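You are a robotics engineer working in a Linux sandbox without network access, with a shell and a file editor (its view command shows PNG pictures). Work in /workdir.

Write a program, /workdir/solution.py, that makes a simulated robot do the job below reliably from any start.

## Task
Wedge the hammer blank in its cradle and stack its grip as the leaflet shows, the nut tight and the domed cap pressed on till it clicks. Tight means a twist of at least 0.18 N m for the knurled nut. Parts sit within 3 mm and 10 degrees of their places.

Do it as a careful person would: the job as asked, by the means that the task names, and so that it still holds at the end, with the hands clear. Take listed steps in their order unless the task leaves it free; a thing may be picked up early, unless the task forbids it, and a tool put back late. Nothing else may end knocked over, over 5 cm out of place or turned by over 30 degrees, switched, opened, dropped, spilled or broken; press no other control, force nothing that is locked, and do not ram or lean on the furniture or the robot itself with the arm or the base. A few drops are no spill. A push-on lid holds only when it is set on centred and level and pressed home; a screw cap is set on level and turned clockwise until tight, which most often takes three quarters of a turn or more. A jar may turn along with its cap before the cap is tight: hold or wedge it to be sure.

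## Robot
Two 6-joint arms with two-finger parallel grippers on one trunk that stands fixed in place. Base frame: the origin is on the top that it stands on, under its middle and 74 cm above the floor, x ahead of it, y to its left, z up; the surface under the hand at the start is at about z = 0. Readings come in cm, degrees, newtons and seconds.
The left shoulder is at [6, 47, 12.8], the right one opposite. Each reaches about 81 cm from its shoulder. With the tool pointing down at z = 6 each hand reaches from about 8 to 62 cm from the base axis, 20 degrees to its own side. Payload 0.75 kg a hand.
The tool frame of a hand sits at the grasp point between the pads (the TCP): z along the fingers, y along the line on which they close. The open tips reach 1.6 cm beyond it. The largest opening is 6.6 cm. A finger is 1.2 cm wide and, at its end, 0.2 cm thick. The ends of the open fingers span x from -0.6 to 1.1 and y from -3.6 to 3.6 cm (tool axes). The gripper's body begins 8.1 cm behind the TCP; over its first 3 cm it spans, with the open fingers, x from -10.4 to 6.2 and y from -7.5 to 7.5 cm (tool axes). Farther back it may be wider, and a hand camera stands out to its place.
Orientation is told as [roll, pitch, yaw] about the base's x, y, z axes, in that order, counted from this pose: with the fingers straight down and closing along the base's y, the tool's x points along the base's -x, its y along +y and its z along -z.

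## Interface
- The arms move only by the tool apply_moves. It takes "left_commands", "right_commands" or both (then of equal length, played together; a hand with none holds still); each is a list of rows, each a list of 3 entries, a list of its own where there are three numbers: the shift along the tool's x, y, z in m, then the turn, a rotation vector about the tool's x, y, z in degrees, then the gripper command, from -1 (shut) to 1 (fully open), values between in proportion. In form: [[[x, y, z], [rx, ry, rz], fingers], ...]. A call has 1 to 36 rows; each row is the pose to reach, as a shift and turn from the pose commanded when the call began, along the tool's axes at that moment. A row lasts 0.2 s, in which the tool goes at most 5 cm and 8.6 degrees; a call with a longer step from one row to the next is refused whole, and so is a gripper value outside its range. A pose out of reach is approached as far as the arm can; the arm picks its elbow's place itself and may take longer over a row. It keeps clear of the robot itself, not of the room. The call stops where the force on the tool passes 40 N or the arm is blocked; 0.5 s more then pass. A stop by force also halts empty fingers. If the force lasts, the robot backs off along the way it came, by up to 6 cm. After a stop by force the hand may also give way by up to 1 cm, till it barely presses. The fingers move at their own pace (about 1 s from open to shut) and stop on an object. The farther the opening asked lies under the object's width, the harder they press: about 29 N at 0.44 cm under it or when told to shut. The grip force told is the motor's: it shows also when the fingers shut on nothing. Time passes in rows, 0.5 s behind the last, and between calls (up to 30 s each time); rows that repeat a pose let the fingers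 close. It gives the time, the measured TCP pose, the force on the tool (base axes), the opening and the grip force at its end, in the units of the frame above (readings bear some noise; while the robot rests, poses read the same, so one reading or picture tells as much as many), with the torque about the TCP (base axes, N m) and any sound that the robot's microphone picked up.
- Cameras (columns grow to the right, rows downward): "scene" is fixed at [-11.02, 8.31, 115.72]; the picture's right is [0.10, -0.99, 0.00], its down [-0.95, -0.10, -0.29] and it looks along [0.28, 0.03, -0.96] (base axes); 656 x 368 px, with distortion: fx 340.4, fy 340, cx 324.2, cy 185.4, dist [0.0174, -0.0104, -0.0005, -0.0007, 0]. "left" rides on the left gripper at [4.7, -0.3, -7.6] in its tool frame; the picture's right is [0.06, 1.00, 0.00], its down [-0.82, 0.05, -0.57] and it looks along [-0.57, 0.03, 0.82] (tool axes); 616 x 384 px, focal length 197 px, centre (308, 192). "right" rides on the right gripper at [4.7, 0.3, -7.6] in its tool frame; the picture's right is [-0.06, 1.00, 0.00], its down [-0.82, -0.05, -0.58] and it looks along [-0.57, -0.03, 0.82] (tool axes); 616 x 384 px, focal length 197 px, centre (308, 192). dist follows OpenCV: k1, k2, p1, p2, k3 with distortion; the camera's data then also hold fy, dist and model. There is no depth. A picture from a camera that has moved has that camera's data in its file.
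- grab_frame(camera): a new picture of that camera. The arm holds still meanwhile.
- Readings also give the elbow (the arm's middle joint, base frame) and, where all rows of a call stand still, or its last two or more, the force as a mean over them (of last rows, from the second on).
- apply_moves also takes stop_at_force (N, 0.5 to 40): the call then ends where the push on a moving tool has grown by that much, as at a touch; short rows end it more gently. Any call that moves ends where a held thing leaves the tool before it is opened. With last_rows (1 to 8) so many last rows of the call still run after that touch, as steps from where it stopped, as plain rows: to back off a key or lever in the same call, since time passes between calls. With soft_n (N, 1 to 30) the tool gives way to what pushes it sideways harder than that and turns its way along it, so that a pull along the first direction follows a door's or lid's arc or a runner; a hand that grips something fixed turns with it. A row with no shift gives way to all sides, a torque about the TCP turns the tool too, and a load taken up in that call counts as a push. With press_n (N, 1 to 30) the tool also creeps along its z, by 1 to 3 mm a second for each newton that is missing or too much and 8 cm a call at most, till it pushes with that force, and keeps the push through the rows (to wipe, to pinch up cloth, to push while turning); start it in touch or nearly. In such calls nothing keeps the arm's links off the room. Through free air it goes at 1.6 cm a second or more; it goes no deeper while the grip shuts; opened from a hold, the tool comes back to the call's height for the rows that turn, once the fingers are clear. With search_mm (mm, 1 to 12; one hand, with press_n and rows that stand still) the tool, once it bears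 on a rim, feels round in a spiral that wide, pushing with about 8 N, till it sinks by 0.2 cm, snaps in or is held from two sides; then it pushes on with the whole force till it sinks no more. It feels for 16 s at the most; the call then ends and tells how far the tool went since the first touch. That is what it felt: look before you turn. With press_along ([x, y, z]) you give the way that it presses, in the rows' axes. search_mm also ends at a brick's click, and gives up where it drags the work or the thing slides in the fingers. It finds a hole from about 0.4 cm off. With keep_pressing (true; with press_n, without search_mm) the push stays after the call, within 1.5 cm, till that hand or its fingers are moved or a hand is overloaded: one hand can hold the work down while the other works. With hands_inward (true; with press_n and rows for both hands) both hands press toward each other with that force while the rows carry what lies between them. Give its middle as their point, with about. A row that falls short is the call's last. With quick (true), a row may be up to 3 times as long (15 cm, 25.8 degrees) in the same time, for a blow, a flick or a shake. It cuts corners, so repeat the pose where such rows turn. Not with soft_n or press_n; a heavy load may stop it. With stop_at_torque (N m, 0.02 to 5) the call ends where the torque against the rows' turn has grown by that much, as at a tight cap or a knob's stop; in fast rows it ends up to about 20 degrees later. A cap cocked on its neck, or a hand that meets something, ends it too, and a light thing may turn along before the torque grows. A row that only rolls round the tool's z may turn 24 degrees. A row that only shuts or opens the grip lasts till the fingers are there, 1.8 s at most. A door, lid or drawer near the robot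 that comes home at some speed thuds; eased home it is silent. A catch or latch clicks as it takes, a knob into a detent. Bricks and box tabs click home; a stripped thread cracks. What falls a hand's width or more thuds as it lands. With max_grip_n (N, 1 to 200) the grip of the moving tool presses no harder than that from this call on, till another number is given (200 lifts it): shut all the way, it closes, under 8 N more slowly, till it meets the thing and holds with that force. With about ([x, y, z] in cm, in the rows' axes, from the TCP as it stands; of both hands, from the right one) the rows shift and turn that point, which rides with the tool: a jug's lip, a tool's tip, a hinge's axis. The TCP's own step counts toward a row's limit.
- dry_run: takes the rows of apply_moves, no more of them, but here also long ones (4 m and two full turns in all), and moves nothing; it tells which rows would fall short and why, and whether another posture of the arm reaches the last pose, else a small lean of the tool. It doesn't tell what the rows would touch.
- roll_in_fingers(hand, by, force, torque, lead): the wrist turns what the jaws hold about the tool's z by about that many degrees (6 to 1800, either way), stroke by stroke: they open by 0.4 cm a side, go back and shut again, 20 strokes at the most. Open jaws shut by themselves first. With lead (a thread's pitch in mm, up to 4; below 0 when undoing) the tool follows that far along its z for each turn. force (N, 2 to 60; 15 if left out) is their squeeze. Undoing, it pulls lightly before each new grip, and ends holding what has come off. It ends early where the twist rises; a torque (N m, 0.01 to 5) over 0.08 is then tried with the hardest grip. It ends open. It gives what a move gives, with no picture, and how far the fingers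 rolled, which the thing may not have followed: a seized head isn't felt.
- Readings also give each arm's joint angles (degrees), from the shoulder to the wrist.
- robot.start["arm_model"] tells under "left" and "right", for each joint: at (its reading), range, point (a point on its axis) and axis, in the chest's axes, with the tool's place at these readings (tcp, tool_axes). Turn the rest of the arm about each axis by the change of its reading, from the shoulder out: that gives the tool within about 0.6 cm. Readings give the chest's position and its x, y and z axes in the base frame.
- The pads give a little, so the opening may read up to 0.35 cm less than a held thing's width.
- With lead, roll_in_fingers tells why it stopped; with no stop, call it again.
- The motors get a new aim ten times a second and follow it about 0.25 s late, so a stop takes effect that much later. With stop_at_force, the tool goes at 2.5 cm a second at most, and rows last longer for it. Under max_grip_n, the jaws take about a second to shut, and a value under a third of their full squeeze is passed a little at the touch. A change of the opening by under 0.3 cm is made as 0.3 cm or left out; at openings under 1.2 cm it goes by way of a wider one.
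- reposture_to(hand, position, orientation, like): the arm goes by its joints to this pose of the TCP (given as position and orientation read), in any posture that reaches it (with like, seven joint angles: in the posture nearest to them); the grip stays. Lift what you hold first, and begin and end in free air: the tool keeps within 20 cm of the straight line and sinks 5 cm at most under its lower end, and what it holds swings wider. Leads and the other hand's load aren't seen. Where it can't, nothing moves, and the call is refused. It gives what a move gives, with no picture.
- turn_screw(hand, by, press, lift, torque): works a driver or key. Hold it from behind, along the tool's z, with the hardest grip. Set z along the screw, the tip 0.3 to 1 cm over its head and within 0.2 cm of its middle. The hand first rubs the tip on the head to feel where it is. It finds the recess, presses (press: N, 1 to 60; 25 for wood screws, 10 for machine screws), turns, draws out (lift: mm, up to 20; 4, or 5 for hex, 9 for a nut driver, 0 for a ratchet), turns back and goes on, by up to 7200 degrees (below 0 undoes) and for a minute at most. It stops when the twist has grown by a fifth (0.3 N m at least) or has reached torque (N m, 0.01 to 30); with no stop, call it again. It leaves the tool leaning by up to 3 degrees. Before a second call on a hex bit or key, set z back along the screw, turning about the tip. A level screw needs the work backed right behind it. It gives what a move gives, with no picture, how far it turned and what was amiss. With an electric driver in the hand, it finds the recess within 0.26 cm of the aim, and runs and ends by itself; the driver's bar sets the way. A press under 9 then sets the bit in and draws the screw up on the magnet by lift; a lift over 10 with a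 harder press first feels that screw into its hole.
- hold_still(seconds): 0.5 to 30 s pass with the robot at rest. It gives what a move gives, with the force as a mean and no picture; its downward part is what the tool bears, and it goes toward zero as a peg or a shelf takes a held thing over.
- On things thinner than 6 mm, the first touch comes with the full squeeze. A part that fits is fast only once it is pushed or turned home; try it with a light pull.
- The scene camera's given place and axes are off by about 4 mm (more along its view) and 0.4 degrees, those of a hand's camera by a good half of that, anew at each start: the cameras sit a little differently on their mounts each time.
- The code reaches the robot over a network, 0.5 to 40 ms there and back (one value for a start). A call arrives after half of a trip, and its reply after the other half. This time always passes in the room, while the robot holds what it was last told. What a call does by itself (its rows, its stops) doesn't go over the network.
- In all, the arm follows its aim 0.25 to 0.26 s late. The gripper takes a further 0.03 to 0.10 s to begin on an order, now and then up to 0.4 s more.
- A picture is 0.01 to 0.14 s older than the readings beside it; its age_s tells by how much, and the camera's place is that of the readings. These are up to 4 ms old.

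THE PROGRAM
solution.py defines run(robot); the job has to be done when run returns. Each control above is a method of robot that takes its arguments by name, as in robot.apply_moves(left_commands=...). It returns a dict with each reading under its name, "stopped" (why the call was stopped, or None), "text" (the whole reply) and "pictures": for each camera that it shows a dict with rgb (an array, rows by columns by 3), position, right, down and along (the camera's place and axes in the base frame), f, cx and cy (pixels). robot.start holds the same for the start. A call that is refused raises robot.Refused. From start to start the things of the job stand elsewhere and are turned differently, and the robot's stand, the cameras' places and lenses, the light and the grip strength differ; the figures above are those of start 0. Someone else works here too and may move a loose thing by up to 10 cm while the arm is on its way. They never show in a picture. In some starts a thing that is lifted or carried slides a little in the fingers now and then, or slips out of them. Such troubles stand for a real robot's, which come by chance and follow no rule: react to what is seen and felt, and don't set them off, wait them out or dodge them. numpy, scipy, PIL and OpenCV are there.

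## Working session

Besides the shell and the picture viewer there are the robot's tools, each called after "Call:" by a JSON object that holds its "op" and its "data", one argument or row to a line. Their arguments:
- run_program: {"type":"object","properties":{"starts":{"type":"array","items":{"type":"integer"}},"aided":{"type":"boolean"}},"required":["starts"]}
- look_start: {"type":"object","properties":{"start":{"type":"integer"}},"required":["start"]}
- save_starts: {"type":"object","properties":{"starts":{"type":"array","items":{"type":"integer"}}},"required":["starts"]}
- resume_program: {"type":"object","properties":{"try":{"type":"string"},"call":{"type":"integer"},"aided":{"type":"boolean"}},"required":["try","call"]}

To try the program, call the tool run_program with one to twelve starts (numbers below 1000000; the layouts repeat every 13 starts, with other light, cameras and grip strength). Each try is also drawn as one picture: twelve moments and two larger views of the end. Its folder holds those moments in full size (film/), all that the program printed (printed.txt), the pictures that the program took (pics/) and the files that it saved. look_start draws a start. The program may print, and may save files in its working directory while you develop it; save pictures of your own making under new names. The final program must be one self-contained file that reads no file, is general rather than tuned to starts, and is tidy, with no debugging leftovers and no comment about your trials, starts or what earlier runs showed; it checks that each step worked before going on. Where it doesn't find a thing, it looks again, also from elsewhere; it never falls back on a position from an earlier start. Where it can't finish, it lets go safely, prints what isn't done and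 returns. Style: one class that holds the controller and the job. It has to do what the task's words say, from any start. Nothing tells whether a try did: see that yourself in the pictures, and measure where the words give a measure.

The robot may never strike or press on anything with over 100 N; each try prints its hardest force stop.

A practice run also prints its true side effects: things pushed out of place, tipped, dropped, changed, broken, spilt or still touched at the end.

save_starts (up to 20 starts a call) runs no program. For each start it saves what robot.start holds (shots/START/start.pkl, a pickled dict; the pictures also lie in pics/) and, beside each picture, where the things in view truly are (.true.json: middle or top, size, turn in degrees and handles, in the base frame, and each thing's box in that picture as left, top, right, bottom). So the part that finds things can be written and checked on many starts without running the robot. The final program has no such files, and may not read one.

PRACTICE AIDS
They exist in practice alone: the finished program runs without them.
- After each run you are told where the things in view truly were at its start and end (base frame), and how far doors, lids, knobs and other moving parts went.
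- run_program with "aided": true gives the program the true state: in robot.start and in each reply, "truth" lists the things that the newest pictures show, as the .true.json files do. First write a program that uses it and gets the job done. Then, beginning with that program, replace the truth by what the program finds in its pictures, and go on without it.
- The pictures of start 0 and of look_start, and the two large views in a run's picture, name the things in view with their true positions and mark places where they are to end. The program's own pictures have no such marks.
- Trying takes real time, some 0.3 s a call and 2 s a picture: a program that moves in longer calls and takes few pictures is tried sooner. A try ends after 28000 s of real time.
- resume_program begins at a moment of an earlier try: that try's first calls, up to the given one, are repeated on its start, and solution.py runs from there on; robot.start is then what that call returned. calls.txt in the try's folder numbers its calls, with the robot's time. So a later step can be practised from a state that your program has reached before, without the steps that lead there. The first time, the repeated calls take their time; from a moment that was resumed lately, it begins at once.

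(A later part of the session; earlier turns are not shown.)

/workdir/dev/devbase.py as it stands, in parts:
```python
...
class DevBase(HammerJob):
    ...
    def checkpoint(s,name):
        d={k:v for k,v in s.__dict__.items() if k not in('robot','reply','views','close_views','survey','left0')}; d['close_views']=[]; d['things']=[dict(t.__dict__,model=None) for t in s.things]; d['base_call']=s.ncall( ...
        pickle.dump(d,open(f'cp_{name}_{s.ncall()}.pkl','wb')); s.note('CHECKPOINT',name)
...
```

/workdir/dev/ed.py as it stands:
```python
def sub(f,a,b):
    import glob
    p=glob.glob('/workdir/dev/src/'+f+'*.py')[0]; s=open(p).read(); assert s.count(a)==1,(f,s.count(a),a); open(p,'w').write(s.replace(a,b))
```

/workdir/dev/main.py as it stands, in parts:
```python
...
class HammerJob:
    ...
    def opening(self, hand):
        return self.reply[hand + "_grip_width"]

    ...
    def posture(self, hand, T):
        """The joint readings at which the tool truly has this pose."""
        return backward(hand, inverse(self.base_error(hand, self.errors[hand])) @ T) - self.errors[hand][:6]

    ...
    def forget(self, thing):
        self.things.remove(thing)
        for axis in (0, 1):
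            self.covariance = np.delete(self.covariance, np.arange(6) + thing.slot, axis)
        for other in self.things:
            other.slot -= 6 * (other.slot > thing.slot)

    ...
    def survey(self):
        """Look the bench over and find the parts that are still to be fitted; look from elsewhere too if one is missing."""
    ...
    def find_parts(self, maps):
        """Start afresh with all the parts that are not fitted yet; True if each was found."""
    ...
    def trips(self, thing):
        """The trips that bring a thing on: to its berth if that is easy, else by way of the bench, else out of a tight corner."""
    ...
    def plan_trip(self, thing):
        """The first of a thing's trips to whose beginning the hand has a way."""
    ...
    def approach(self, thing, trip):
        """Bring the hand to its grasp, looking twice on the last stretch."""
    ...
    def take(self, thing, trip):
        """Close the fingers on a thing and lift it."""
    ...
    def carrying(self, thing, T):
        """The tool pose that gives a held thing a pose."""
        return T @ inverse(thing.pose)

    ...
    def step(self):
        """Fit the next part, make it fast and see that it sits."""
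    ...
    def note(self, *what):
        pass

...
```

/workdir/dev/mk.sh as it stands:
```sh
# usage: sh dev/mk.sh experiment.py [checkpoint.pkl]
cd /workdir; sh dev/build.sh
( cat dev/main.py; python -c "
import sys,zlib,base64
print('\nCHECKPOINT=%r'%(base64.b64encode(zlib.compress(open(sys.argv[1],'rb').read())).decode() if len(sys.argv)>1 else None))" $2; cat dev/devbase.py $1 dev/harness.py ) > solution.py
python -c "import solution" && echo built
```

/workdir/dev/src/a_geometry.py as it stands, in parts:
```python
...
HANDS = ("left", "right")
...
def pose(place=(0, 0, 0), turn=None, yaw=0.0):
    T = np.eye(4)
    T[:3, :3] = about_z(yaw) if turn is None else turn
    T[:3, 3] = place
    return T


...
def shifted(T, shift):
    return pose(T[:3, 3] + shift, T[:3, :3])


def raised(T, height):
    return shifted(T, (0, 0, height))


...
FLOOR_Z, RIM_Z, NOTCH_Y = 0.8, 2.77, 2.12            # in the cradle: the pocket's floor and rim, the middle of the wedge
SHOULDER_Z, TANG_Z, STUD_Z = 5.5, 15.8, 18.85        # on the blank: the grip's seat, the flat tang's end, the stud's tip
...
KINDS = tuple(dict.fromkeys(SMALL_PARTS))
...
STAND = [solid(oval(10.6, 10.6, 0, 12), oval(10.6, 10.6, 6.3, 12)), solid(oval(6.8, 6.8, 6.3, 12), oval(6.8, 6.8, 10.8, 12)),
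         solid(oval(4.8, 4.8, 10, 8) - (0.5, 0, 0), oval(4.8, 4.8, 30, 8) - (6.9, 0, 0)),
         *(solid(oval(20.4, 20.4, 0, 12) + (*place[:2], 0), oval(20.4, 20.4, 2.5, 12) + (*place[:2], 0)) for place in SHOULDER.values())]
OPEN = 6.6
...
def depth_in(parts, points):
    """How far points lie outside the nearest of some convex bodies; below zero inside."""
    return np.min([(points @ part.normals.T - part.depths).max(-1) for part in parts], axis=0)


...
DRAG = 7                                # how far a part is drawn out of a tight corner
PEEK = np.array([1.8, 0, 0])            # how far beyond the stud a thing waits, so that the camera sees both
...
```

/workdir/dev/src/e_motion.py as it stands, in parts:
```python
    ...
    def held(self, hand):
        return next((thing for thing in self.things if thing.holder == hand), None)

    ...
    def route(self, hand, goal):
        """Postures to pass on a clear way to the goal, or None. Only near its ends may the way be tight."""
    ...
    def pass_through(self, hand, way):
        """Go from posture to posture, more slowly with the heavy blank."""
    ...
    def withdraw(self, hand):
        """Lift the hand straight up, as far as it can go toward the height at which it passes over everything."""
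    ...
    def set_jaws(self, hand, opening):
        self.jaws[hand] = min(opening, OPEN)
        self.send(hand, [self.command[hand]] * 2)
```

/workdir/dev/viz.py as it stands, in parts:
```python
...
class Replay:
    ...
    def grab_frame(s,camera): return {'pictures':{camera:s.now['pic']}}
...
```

View /workdir/tmp/a.png

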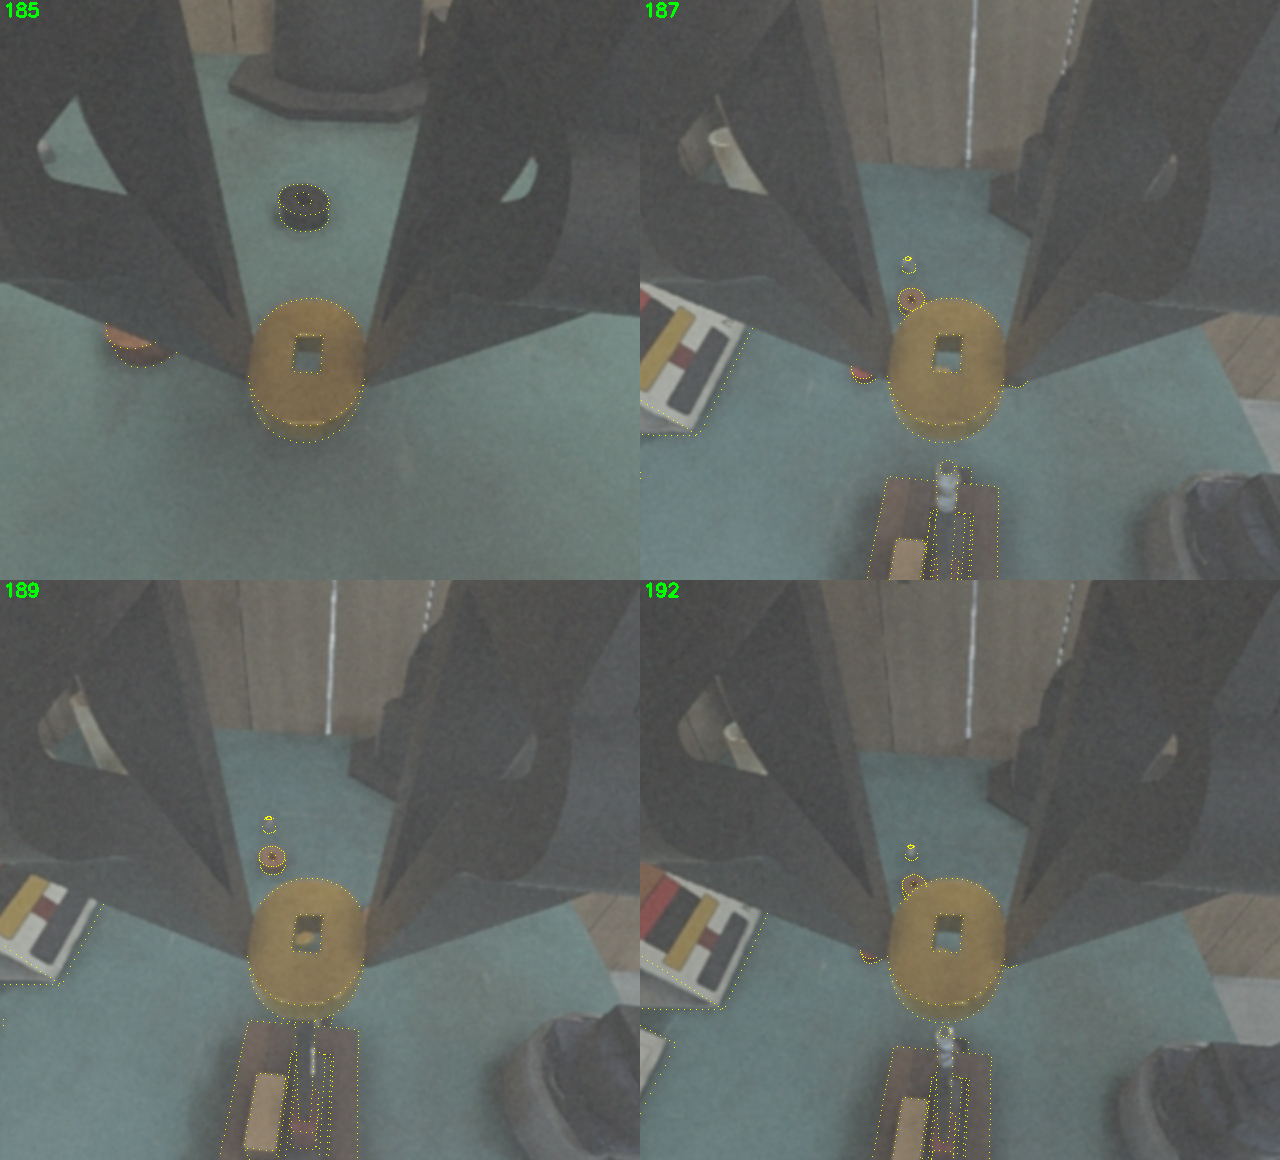

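```bash
cd /workdir && python - <<'E'
import sys; sys.path.insert(0,'/workdir/dev')
from ed import sub
sub('c_','''0.4 if thing.kind == "blank" and not thing.placed else 0.5)''','''0.5 if thing.kind != "blank" else 0.33 if thing.placed else 0.4)''')
sub('f_','''        """How far places on the bench are from its near edge and from whatever else stands on it."""
        room = np.minimum(depth_in(STAND, spots), spots[:, 0] + 6)''','''        """How far places on the bench are from its edges and from whatever else stands on it."""
        room = np.min([depth_in(STAND, spots), spots[:, 0] + 6, 55 - abs(spots[:, 1])], axis=0)''')
sub('f_','''            if room.min() > min(room[0], 2) - 0.15 and room[-1] > 2:
                for way in ways:
                    strain = self.strain(way.hand, way.start @ way.grasp.pose, DRAG, 0, thing, lambda T, far: shifted(T, far * shift))
                    trips.append(SimpleNamespace(hand=way.hand, grasp=way.grasp, start=way.start, end=shifted(way.start, DRAG * shift),
                                                 goal="room", strain=way.strain + strain - 0.4 * min(room[-1], 6)))''','''            end = shifted(thing.pose, DRAG * shift)
            gain = 0.4 * min(room[-1], 6) - 0.06 * np.hypot(end[0, 3] - 18, max(abs(end[1, 3]) - 20, 0))
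            for way in ways if room.min() > min(room[0], 2) - 0.15 and room[-1] > 2 else []:
                strain = self.strain(way.hand, way.start @ way.grasp.pose, DRAG, 0, thing, lambda T, far: shifted(T, far * shift))
                trips.append(SimpleNamespace(hand=way.hand, grasp=way.grasp, start=way.start, end=end, goal="room",
                                             strain=way.strain + strain - gain))''')
E
cat > dev/e23.py <<'E'
class Dev(DevBase):
    drop=None
    def rows(s,hand,aims):
        r=super().rows(hand,aims)
        if s.drop is not None:
            k=int(s.drop*len(aims)); s.note('DROPPING',s.held(hand).kind,k,len(aims))
            for row in r[hand+'_commands'][k:]: row[2]=2*(s.opening(hand)+1)/OPEN-1
            s.drop=None
        return r
    def main(s):
        R=np.random.default_rng(int(abs(s.robot.start['left_position'][0])*1000+s.robot.start['pictures']['left']['rgb'].sum()%1000))
        s.survey(); s.step()
        for th in [t for k in KINDS for t in s.things if t.kind==k]:
            try:
                trip=s.plan_trip(th)
                if trip.goal=='room': continue
                s.approach(th,trip); s.take(th,trip); h=trip.hand
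                T=raised(trip.end,3) if trip.goal=='bench' or th.kind=='wedge' else raised(trip.end@pose(PEEK),STUD_Z+FLOOR_Z+1.5-trip.end[2,3])
                way=s.route(h,s.posture(h,s.carrying(th,T)))
                s.jaws[h]=0; s.drop=R.uniform(0,.95); s.pass_through(h,way); s.forget(th); s.set_jaws(h,4)
            except (Setback,TypeError) as e:
                s.note('SETBACK',e); s.drop=None
                for h in HANDS:
                    if s.held(h): s.forget(s.held(h))
                    try: s.set_jaws(h,5); s.withdraw(h)
                    except Setback: pass
        s.checkpoint('dropped')
        s.find_parts=lambda maps:(HammerJob.find_parts(s,maps),False)[1]
        s.survey(); del s.find_parts; s.checkpoint('surveyed'); s.robot.grab_frame(camera='scene')
E
sh dev/mk.sh dev/e23.py
```

```text
built
```

Call:
{"op": "run_program", "data": {
  "starts": [65,66,67,68,69,71,73,75],
  "aided": true
}}

```text
start 65: the program ran to its end; ended at 620 s after 315 calls; force stops 0; side effects: none; picture: runs/039_start65/film.png
truly, at the start (base frame, cm): forged hammer blank middle [32.8, 23.6, 9.4], turned -85.0 degrees; oak wedge middle [27.5, 0.5, 2.3], turned -88.0 degrees; brass guard middle [1.3, -15.9, 0.4], turned -136.0 degrees; horn spacer middle [1.9, 18.5, 0.5], turned -65.0 degrees; fiber spacer middle [21.9, -11.4, 0.4], turned -127.0 degrees; leather washer middle [22.6, 41.6, 0.6], turned -90.0 degrees; leather washer middle [10.6, -0.8, 0.6], turned -78.0 degrees; bone ring middle [-0.7, 26.7, 0.6], turned -66.0 degrees; leather washer middle [16.4, -25.2, 0.6], turned -62.0 degrees; leather washer middle [11.1, 22.4, 0.6], turned -142.0 degrees; fiber spacer middle [19.0, 36.3, 0.4], turned -75.0 degrees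; horn spacer middle [0.9, -10.0, 0.5], turned -97.0 degrees; steel pommel middle [25.0, 26.4, 0.5], turned -134.0 degrees; knurled nut middle [22.7, -2.9, 0.6], turned -61.0 degrees; mug middle [49.0, -39.5, 4.8], turned -99.0 degrees; masking tape middle [49.0, 55.5, 1.3], turned -81.0 degrees
truly, at the end (base frame, cm): forged hammer blank middle [18.0, 8.0, 10.2], turned -90.0 degrees; oak wedge middle [24.8, 12.8, 0.8], turned 175.0 degrees; brass guard middle [14.1, -3.7, 0.4], turned 171.0 degrees; horn spacer middle [19.0, 21.5, 0.5], turned -19.0 degrees; fiber spacer middle [15.2, -8.3, 0.4], turned -24.0 degrees; leather washer middle [19.0, 30.4, 1.3], turned 17.0 degrees; leather washer middle [10.1, 4.5, 0.6], turned -170.0 degrees; bone ring middle [10.1, 22.3, 1.2], turned 15.0 degrees; leather washer middle [26.4, -15.8, 0.6], turned -109.0 degrees; leather washer middle [8.7, 24.4, 0.6], turned -139.0 degrees; fiber spacer middle [20.8, 17.1, 0.4], turned 167.0 degrees; horn spacer middle [22.0, -8.9, 0.5], turned 166.0 degrees; steel pommel middle [17.9, -4.9, 0.5], turned -117.0 degrees; knurled nut middle [22.6, -2.4, 0.6], turned -50.0 degrees; domed cap middle [21.4, -6.0, 0.8], turned -137.0 degrees; grip chart middle [40.1, -17.6, 13.3], turned -105.0 degrees
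calls 315 real 662 cpu 64

start 66: the program ran to its end; ended at 635 s after 318 calls; force stops 0; side effects: none; picture: runs/039_start66/film.png
truly, at the start (base frame, cm): forged hammer blank middle [34.4, 19.9, 9.4], turned -107.0 degrees; oak wedge middle [19.0, -22.1, 2.3], turned -70.0 degrees; brass guard middle [2.0, -26.2, 0.4], turned -84.0 degrees; horn spacer middle [12.4, 10.2, 0.5], turned -86.0 degrees; fiber spacer middle [27.5, -25.6, 0.4], turned -128.0 degrees; leather washer middle [28.9, 24.5, 0.6], turned -84.0 degrees; leather washer middle [7.4, -21.9, 0.6], turned -70.0 degrees; bone ring middle [1.0, 26.6, 0.6], turned -62.0 degrees; leather washer middle [24.5, -35.7, 0.6], turned -76.0 degrees; fiber spacer middle [16.4, 32.6, 0.4], turned -93.0 degrees; horn spacer middle [7.0, -27.9, 0.5], turned -77.0 degrees; steel pommel middle [22.5, 28.7, 0.5], turned -65.0 degrees; knurled nut middle [13.2, -21.8, 0.6], turned -116.0 degrees; domed cap middle [29.3, -21.0, 0.8], turned -110.0 degrees; leaflet middle [49.4, 7.7, 13.3], turned -89.0 degrees; grip chart middle [43.3, -29.2, 13.3], turned -81.0 degrees
truly, at the end (base frame, cm): forged hammer blank middle [18.0, -2.0, 10.2], turned -90.0 degrees; oak wedge middle [19.6, -28.6, 1.8], turned -146.0 degrees; brass guard middle [2.3, -23.6, 0.4], turned -89.0 degrees; horn spacer middle [11.9, 3.0, 0.5], turned -93.0 degrees; fiber spacer middle [9.1, -5.8, 0.4], turned -62.0 degrees; leather washer middle [15.6, -29.5, 0.6], turned 24.0 degrees; leather washer middle [8.2, -13.8, 1.3], turned -58.0 degrees; bone ring middle [0.4, 25.4, 0.6], turned -76.0 degrees; leather washer middle [25.6, -23.9, 0.6], turned -18.0 degrees; leather washer middle [10.0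, 5.4, 0.6], turned -101.0 degrees; fiber spacer middle [17.0, 19.2, 0.4], turned 4.0 degrees; horn spacer middle [10.1, -16.0, 0.5], turned -143.0 degrees; steel pommel middle [18.2, -23.7, 0.5], turned -84.0 degrees; knurled nut middle [15.7, -11.1, 0.6], turned -102.0 degrees; domed cap middle [26.3, -5.5, 0.8], turned -90.0 degrees; grip chart middle [43.3, -29.2, 13.3], turned -81.0 degrees
calls 318 real 718 cpu 74

start 67: the program ran to its end; ended at 593 s after 306 calls; force stops 0; side effects: grip leather on the floor; picture: runs/039_start67/film.png
truly, at the start (base frame, cm): forged hammer blank middle [25.9, 16.5, 9.4], turned -80.0 degrees; oak wedge middle [33.9, -8.0, 2.3], turned -89.0 degrees; brass guard middle [8.8, -33.3, 0.4], turned -145.0 degrees; horn spacer middle [0.2, 10.4, 0.5], turned -102.0 degrees; fiber spacer middle [20.0, -19.2, 0.4], turned -107.0 degrees; leather washer middle [26.2, 30.7, 0.6], turned -67.0 degrees; leather washer middle [2.6, -17.8, 0.6], turned -37.0 degrees; bone ring middle [10.1, 30.4, 0.6], turned -87.0 degrees; leather washer middle [8.8, -20.0, 0.6], turned -69.0 degrees; leather washer middle [17.4, 19.6, 0.6], turned -81.0 degrees; fiber spacer middle [20.1, 28.8, 0.4], turned -70.0 degrees; horn spacer middle [21.3, -25.5, 0.5], turned -44.0 degrees; steel pommel middle [2.0, 28.8, 0.5], turned -100.0 degrees; knurled nut middle [11.6, -9.1, 0.6], turned -59.0 degrees; domed cap middle [14.9, -14.4, 0.8], turned -84.0 degrees; mug middle [49.0, -44.5, 4.8], turned -99.0 degrees
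truly, at the end (base frame, cm): forged hammer blank middle [18.0, 3.0, 10.2], turned -90.0 degrees; oak wedge middle [22.6, -16.4, 0.8], turned 129.0 degrees; brass guard middle [5.9, -33.9, 0.4], turned -113.0 degrees; horn spacer middle [12.4, 7.0, 0.5], turned -94.0 degrees; fiber spacer middle [19.6, -12.4, 0.4], turned -94.0 degrees; leather washer middle [26.3, 28.6, 0.6], turned -70.0 degrees; leather washer middle [3.4, -13.4, 0.6], turned -51.0 degrees; bone ring middle [13.7, 17.8, 0.6], turned 8.0 degrees; fiber spacer middle [20.7, 16.9, 0.4], turned -79.0 degrees; horn spacer middle [17.8, 15.9, 0.5], turned -129.0 degrees; steel pommel middle [1.3, 28.3, 0.5], turned -102.0 degrees; knurled nut middle [12.1, -5.6, 0.6], turned -132.0 degrees; domed cap middle [15.6, -11.4, 0.8], turned -82.0 degrees; grip chart middle [40.6, -23.3, 13.3], turned -100.0 degrees; leaflet middle [45.2, 18.5, 13.3], turned -88.0 degrees; mug middle [49.0, -44.5, 4.8], turned -99.0 degrees
calls 306 real 646 cpu 74

start 68: the program ran to its end; ended at 589 s after 298 calls; force stops 0; side effects: none; picture: runs/039_start68/film.png
truly, at the start (base frame, cm): forged hammer blank middle [23.1, 23.9, 9.4], turned -91.0 degrees; oak wedge middle [33.9, -8.3, 2.3], turned -127.0 degrees; brass guard middle [-3.1, -29.1, 0.4], turned -116.0 degrees; horn spacer middle [3.3, 11.4, 0.5], turned -57.0 degrees; fiber spacer middle [7.0, -22.2, 0.4], turned -58.0 degrees; leather washer middle [6.6, 21.1, 0.6], turned -86.0 degrees; bone ring middle [-1.2, 23.8, 0.6], turned -72.0 degrees; leather washer middle [7.8, -34.2, 0.6], turned -71.0 degrees; leather washer middle [12.3, 17.0, 0.6], turned -95.0 degrees; fiber spacer middle [5.7, 34.4, 0.4], turned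 -52.0 degrees; horn spacer middle [1.4, -17.0, 0.5], turned -116.0 degrees; steel pommel middle [28.9, 15.6, 0.5], turned -87.0 degrees; knurled nut middle [17.9, -22.4, 0.6], turned -108.0 degrees; mug middle [49.0, -49.5, 4.8], turned -99.0 degrees; grip chart middle [41.0, -25.7, 13.3], turned -65.0 degrees; masking tape middle [49.0, 45.5, 1.3], turned -81.0 degrees
truly, at the end (base frame, cm): forged hammer blank middle [18.1, -2.0, 10.2], turned -90.0 degrees; oak wedge middle [26.0, -10.6, 2.3], turned 138.0 degrees; horn spacer middle [2.9, 10.4, 0.5], turned -57.0 degrees; fiber spacer middle [12.0, -11.4, 0.4], turned -78.0 degrees; leather washer middle [6.5, 19.8, 0.6], turned -86.0 degrees; leather washer middle [9.5, -9.1, 0.6], turned -44.0 degrees; bone ring middle [5.3, 3.1, 0.6], turned -79.0 degrees; leather washer middle [10.0, -26.1, 0.6], turned -31.0 degrees; leather washer middle [12.6, 17.0, 0.6], turned -96.0 degrees; fiber spacer middle [-1.2, 28.1, 0.4], turned -43.0 degrees; horn spacer middle [9.4, -9.0, 1.6], turned -101.0 degrees; steel pommel middle [17.5, 14.4, 0.5], turned -32.0 degrees; domed cap middle [24.5, -15.1, 0.8], turned -96.0 degrees; grip chart middle [41.0, -25.7, 13.3], turned -65.0 degrees; mug middle [49.0, -49.5, 4.8], turned -99.0 degrees; masking tape middle [49.0, 45.5, 1.3], turned -81.0 degrees
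calls 298 real 682 cpu 71

start 69: the program ran to its end; ended at 622 s after 299 calls; force stops 0; side effects: grip leather on the floor; picture: runs/039_start69/film.png
truly, at the start (base frame, cm): forged hammer blank middle [27.2, 24.1, 9.4], turned -89.0 degrees; oak wedge middle [28.5, -13.6, 2.3], turned -110.0 degrees; brass guard middle [7.3, -32.8, 0.4], turned -115.0 degrees; horn spacer middle [11.7, 9.7, 0.5], turned -113.0 degrees; fiber spacer middle [20.7, -22.4, 0.4], turned -110.0 degrees; leather washer middle [26.8, 40.1, 0.6], turned -124.0 degrees; leather washer middle [5.9, -19.9, 0.6], turned -70.0 degrees; bone ring middle [7.1, 29.0, 0.6], turned -79.0 degrees; leather washer middle [13.8, -33.1, 0.6], turned -60.0 degrees; leather washer middle [5.2, 8.9, 0.6], turned -134.0 degrees; fiber spacer middle [11.8, 29.6, 0.4], turned -92.0 degrees; horn spacer middle [17.8, -15.5, 0.5], turned -94.0 degrees; steel pommel middle [17.6, 28.2, 0.5], turned -94.0 degrees; knurled nut middle [3.1, -14.6, 0.6], turned -92.0 degrees; domed cap middle [19.9, -27.2, 0.8], turned -65.0 degrees; mug middle [49.0, -44.5, 4.8], turned -99.0 degrees
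truly, at the end (base frame, cm): forged hammer blank middle [18.0, 3.0, 10.2], turned -90.0 degrees; oak wedge middle [3.8, -19.4, 0.8], turned -141.0 degrees; brass guard middle [11.8, -18.2, 0.4], turned -39.0 degrees; horn spacer middle [7.9, 10.6, 0.5], turned -159.0 degrees; fiber spacer middle [21.3, -17.5, 0.4], turned -109.0 degrees; leather washer middle [29.9, 30.2, 0.6], turned -120.0 degrees; leather washer middle [1.7, -22.1, 0.6], turned -61.0 degrees; bone ring middle [12.2, 13.4, 0.6], turned -5.0 degrees; leather washer middle [29.4, 13.0, 1.3], turned -28.0 degrees; fiber spacer middle [11.4, 17.4, 0.4], turned -102.0 degrees; horn spacer middle [16.8, -33.7, 0.5], turned -30.0 degrees; steel pommel middle [19.4, 20.1, 0.5], turned -151.0 degrees; knurled nut middle [3.9, -12.5, 0.6], turned -90.0 degrees; domed cap middle [22.4, -11.5, 0.8], turned -44.0 degrees; leaflet middle [45.1, 19.3, 13.3], turned -90.0 degrees; mug middle [49.0, -44.5, 4.8], turned -99.0 degrees
calls 299 real 665 cpu 71

start 71: the program ran to its end; ended at 640 s after 311 calls; force stops 0; side effects: none; picture: runs/039_start71/film.png
truly, at the start (base frame, cm): forged hammer blank middle [25.6, 14.0, 9.4], turned -68.0 degrees; oak wedge middle [16.4, -20.3, 2.3], turned -130.0 degrees; brass guard middle [2.7, -33.5, 0.4], turned -121.0 degrees; horn spacer middle [7.7, 4.5, 0.5], turned -52.0 degrees; fiber spacer middle [6.5, -20.8, 0.4], turned -124.0 degrees; leather washer middle [20.2, 33.2, 0.6], turned -92.0 degrees; leather washer middle [14.4, -14.1, 0.6], turned -35.0 degrees; leather washer middle [8.8, -30.6, 0.6], turned -81.0 degrees; leather washer middle [16.0, 17.6, 0.6], turned -130.0 degrees; fiber spacer middle [7.6,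 33.8, 0.4], turned -94.0 degrees; horn spacer middle [20.5, -26.1, 0.5], turned -79.0 degrees; steel pommel middle [15.9, 26.1, 0.5], turned -115.0 degrees; knurled nut middle [6.6, -8.6, 0.6], turned -86.0 degrees; domed cap middle [29.3, -21.1, 0.8], turned -109.0 degrees; leaflet middle [42.5, 11.2, 13.3], turned -96.0 degrees; grip chart middle [44.4, -25.3, 13.3], turned -102.0 degrees
truly, at the end (base frame, cm): forged hammer blank middle [18.0, -2.0, 10.2], turned -90.0 degrees; oak wedge middle [21.5, -14.4, 1.8], turned -130.0 degrees; brass guard middle [-0.2, -34.3, 0.4], turned -107.0 degrees; horn spacer middle [16.3, 10.5, 0.5], turned 41.0 degrees; fiber spacer middle [8.3, -17.0, 0.4], turned -108.0 degrees; leather washer middle [16.1, 12.8, 1.2], turned 152.0 degrees; leather washer middle [7.1, -20.6, 0.6], turned 176.0 degrees; leather washer middle [12.8, -17.7, 1.3], turned 146.0 degrees; leather washer middle [10.5, 19.3, 0.6], turned -143.0 degrees; fiber spacer middle [10.1, 26.8, 0.4], turned -22.0 degrees; horn spacer middle [25.4, -22.1, 0.5], turned -95.0 degrees; steel pommel middle [15.8, 21.2, 0.5], turned -129.0 degrees; knurled nut middle [11.8, -3.5, 0.6], turned -92.0 degrees; domed cap middle [25.5, -11.4, 0.8], turned -101.0 degrees; grip chart middle [44.4, -25.3, 13.3], turned -102.0 degrees; mug middle [49.0, -49.5, 4.8], turned -99.0 degrees
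calls 311 real 730 cpu 77

start 73: the program ran to its end; ended at 598 s after 300 calls; force stops 2, the hardest at 52 N; side effects: grip leather is still touched; picture: runs/039_start73/film.png
truly, at the start (base frame, cm): forged hammer blank middle [25.5, 27.1, 9.4], turned -64.0 degrees; oak wedge middle [19.1, -13.4, 2.3], turned -57.0 degrees; brass guard middle [0.4, -34.7, 0.4], turned -140.0 degrees; fiber spacer middle [6.6, -12.3, 0.4], turned -94.0 degrees; leather washer middle [-2.2, 33.1, 0.6], turned -116.0 degrees; leather washer middle [9.7, -18.9, 0.6], turned -78.0 degrees; bone ring middle [-4.5, 23.6, 0.6], turned -79.0 degrees; leather washer middle [17.8, -25.1, 0.6], turned -82.0 degrees; leather washer middle [10.0, 16.0, 0.6], turned -80.0 degrees; fiber spacer middle [14.4, 33.2, 0.4], turned -83.0 degrees; horn spacer middle [-3.3, -11.7, 0.5], turned -71.0 degrees; steel pommel middle [9.5, 28.9, 0.5], turned -93.0 degrees; knurled nut middle [13.2, -13.3, 0.6], turned -77.0 degrees; domed cap middle [23.9, -21.9, 0.8], turned -102.0 degrees; mug middle [44.0, -44.5, 4.8], turned -99.0 degrees; grip chart middle [39.2, -24.1, 13.3], turned -88.0 degrees
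truly, at the end (base frame, cm): forged hammer blank middle [13.0, 3.0, 10.2], turned -90.0 degrees; oak wedge middle [21.0, -18.0, 0.8], turned 0.0 degrees; brass guard middle [0.4, -34.7, 0.4], turned -140.0 degrees; horn spacer middle [-5.3, 10.4, 1.3], turned -23.0 degrees; fiber spacer middle [9.6, -5.8, 0.4], turned 0.0 degrees; leather washer middle [-3.1, 32.1, 0.6], turned -125.0 degrees; leather washer middle [1.8, -5.8, 0.6], turned -180.0 degrees; bone ring middle [5.5, 13.2, 0.6], turned -86.0 degrees; leather washer middle [17.9, -21.9, 0.6], turned -59.0 degrees; leather washer middle [1.1, 35.2, 1.4], turned 72.0 degrees; fiber spacer middle [20.6, 16.5, 0.4], turned -61.0 degrees; horn spacer middle [13.0, 27.4, 0.5], turned -179.0 degrees; steel pommel middle [9.5, 28.9, 0.5], turned -93.0 degrees; knurled nut middle [12.6, -6.9, 1.4], turned -120.0 degrees; domed cap middle [23.9, -21.9, 0.8], turned -102.0 degrees; grip chart middle [39.2, -24.1, 13.3], turned -88.0 degrees
calls 300 real 700 cpu 73

start 75: the program ran to its end; ended at 629 s after 312 calls; force stops 0; side effects: grip horn on the floor; picture: runs/039_start75/film.png
truly, at the start (base frame, cm): forged hammer blank middle [24.4, 27.1, 9.4], turned -100.0 degrees; oak wedge middle [21.5, -14.3, 2.3], turned -120.0 degrees; brass guard middle [-0.9, -35.3, 0.4], turned -134.0 degrees; horn spacer middle [12.1, 10.1, 0.5], turned -104.0 degrees; fiber spacer middle [25.8, -21.8, 0.4], turned -63.0 degrees; leather washer middle [15.6, 30.6, 0.6], turned -119.0 degrees; leather washer middle [1.7, -15.6, 0.6], turned -71.0 degrees; bone ring middle [-2.4, 13.8, 0.6], turned -104.0 degrees; leather washer middle [21.4, -37.6, 0.6], turned -94.0 degrees; leather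 washer middle [19.0, 11.1, 0.6], turned -97.0 degrees; fiber spacer middle [8.7, 20.3, 0.4], turned -51.0 degrees; horn spacer middle [8.5, -26.9, 0.5], turned -88.0 degrees; steel pommel middle [17.3, 23.6, 0.5], turned -82.0 degrees; knurled nut middle [19.8, -23.9, 0.6], turned -86.0 degrees; domed cap middle [25.8, -27.0, 0.8], turned -61.0 degrees; leaflet middle [39.1, 14.0, 13.3], turned -89.0 degrees
truly, at the end (base frame, cm): forged hammer blank middle [18.0, -2.1, 10.2], turned -90.0 degrees; oak wedge middle [13.8, -20.8, 1.3], turned -78.0 degrees; brass guard middle [12.1, -18.2, 0.4], turned -60.0 degrees; fiber spacer middle [9.6, -15.6, 0.4], turned 81.0 degrees; leather washer middle [16.5, 18.3, 0.6], turned -163.0 degrees; leather washer middle [25.9, -17.4, 0.6], turned -15.0 degrees; bone ring middle [6.7, 1.9, 0.6], turned -95.0 degrees; leather washer middle [24.5, -21.4, 0.6], turned 141.0 degrees; leather washer middle [29.3, 7.8, 1.4], turned 89.0 degrees; fiber spacer middle [8.0, -10.5, 0.4], turned -64.0 degrees; steel pommel middle [25.3, -19.6, 1.6], turned 42.0 degrees; knurled nut middle [17.7, -19.6, 1.4], turned -51.0 degrees; domed cap middle [29.4, -17.3, 0.8], turned 0.0 degrees; grip chart middle [39.6, -21.7, 13.3], turned -93.0 degrees; leaflet middle [39.1, 14.0, 13.3], turned -89.0 degrees; mug middle [49.0, -49.5, 4.8], turned -99.0 degrees
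calls 312 real 726 cpu 70
```

```bash
cd /workdir; ls; ls dev dev/src; wc -l dev/src/*; cat dev/build.sh dev/mk.sh dev/full.py; cat tmp/n.sh
```

```text
dev
pics
runs
shots
solution.py
start0
tmp
dev:
ba.py
base.py
build.sh
devbase.py
e1.py
e10.py
e11.py
e12.py
e13.py
e14.py
e15.py
e16.py
e17.py
e18.py
e19.py
e2.py
e20.py
e21.py
e22.py
e23.py
e3.py
e4.py
e5.py
e6.py
e7.py
e8.py
e9.py
ed.py
full.py
geo.py
harness.py
jt.py
kin.py
logs.py
main.py
mk.sh
mont.py
offline.py
one.py
pics.py
src
state.py
surv.py
viz.py
zoom.py

dev/src:
a_geometry.py
b_pictures.py
c_filter.py
d_finding.py
e_motion.py
f_plan.py
g_handle.py
h_job.py
  391 dev/src/a_geometry.py
  122 dev/src/b_pictures.py
  275 dev/src/c_filter.py
  207 dev/src/d_finding.py
  252 dev/src/e_motion.py
  129 dev/src/f_plan.py
  106 dev/src/g_handle.py
  293 dev/src/h_job.py
 1775 total
cd /workdir; cat dev/src/*.py > dev/main.py
# usage: sh dev/mk.sh experiment.py [checkpoint.pkl]
cd /workdir; sh dev/build.sh
( cat dev/main.py; python -c "
import sys,zlib,base64
print('\nCHECKPOINT=%r'%(base64.b64encode(zlib.compress(open(sys.argv[1],'rb').read())).decode() if len(sys.argv)>1 else None))" $2; cat dev/devbase.py $1 dev/harness.py ) > solution.py
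python -c "import solution" && echo built
class Dev(DevBase):
    def main(s):
        if CHECKPOINT:
            survey=s.survey; eh=s.empty_hand
            def once(): s.survey=survey
            s.survey=once
        s.run()
        s.note('END',s.todo); s.robot.grab_frame(camera='scene')
# n.sh run from to : filtered notes
awk -v a=$2 -v b=$3 '$1>=a && $1<=b' runs/$1/notes.txt | grep -v -e '  fit' -e ' spot ' -e FOUND -e large -e ' seat ' ${4:--e settle} | cut -c1-${W:-170}
```

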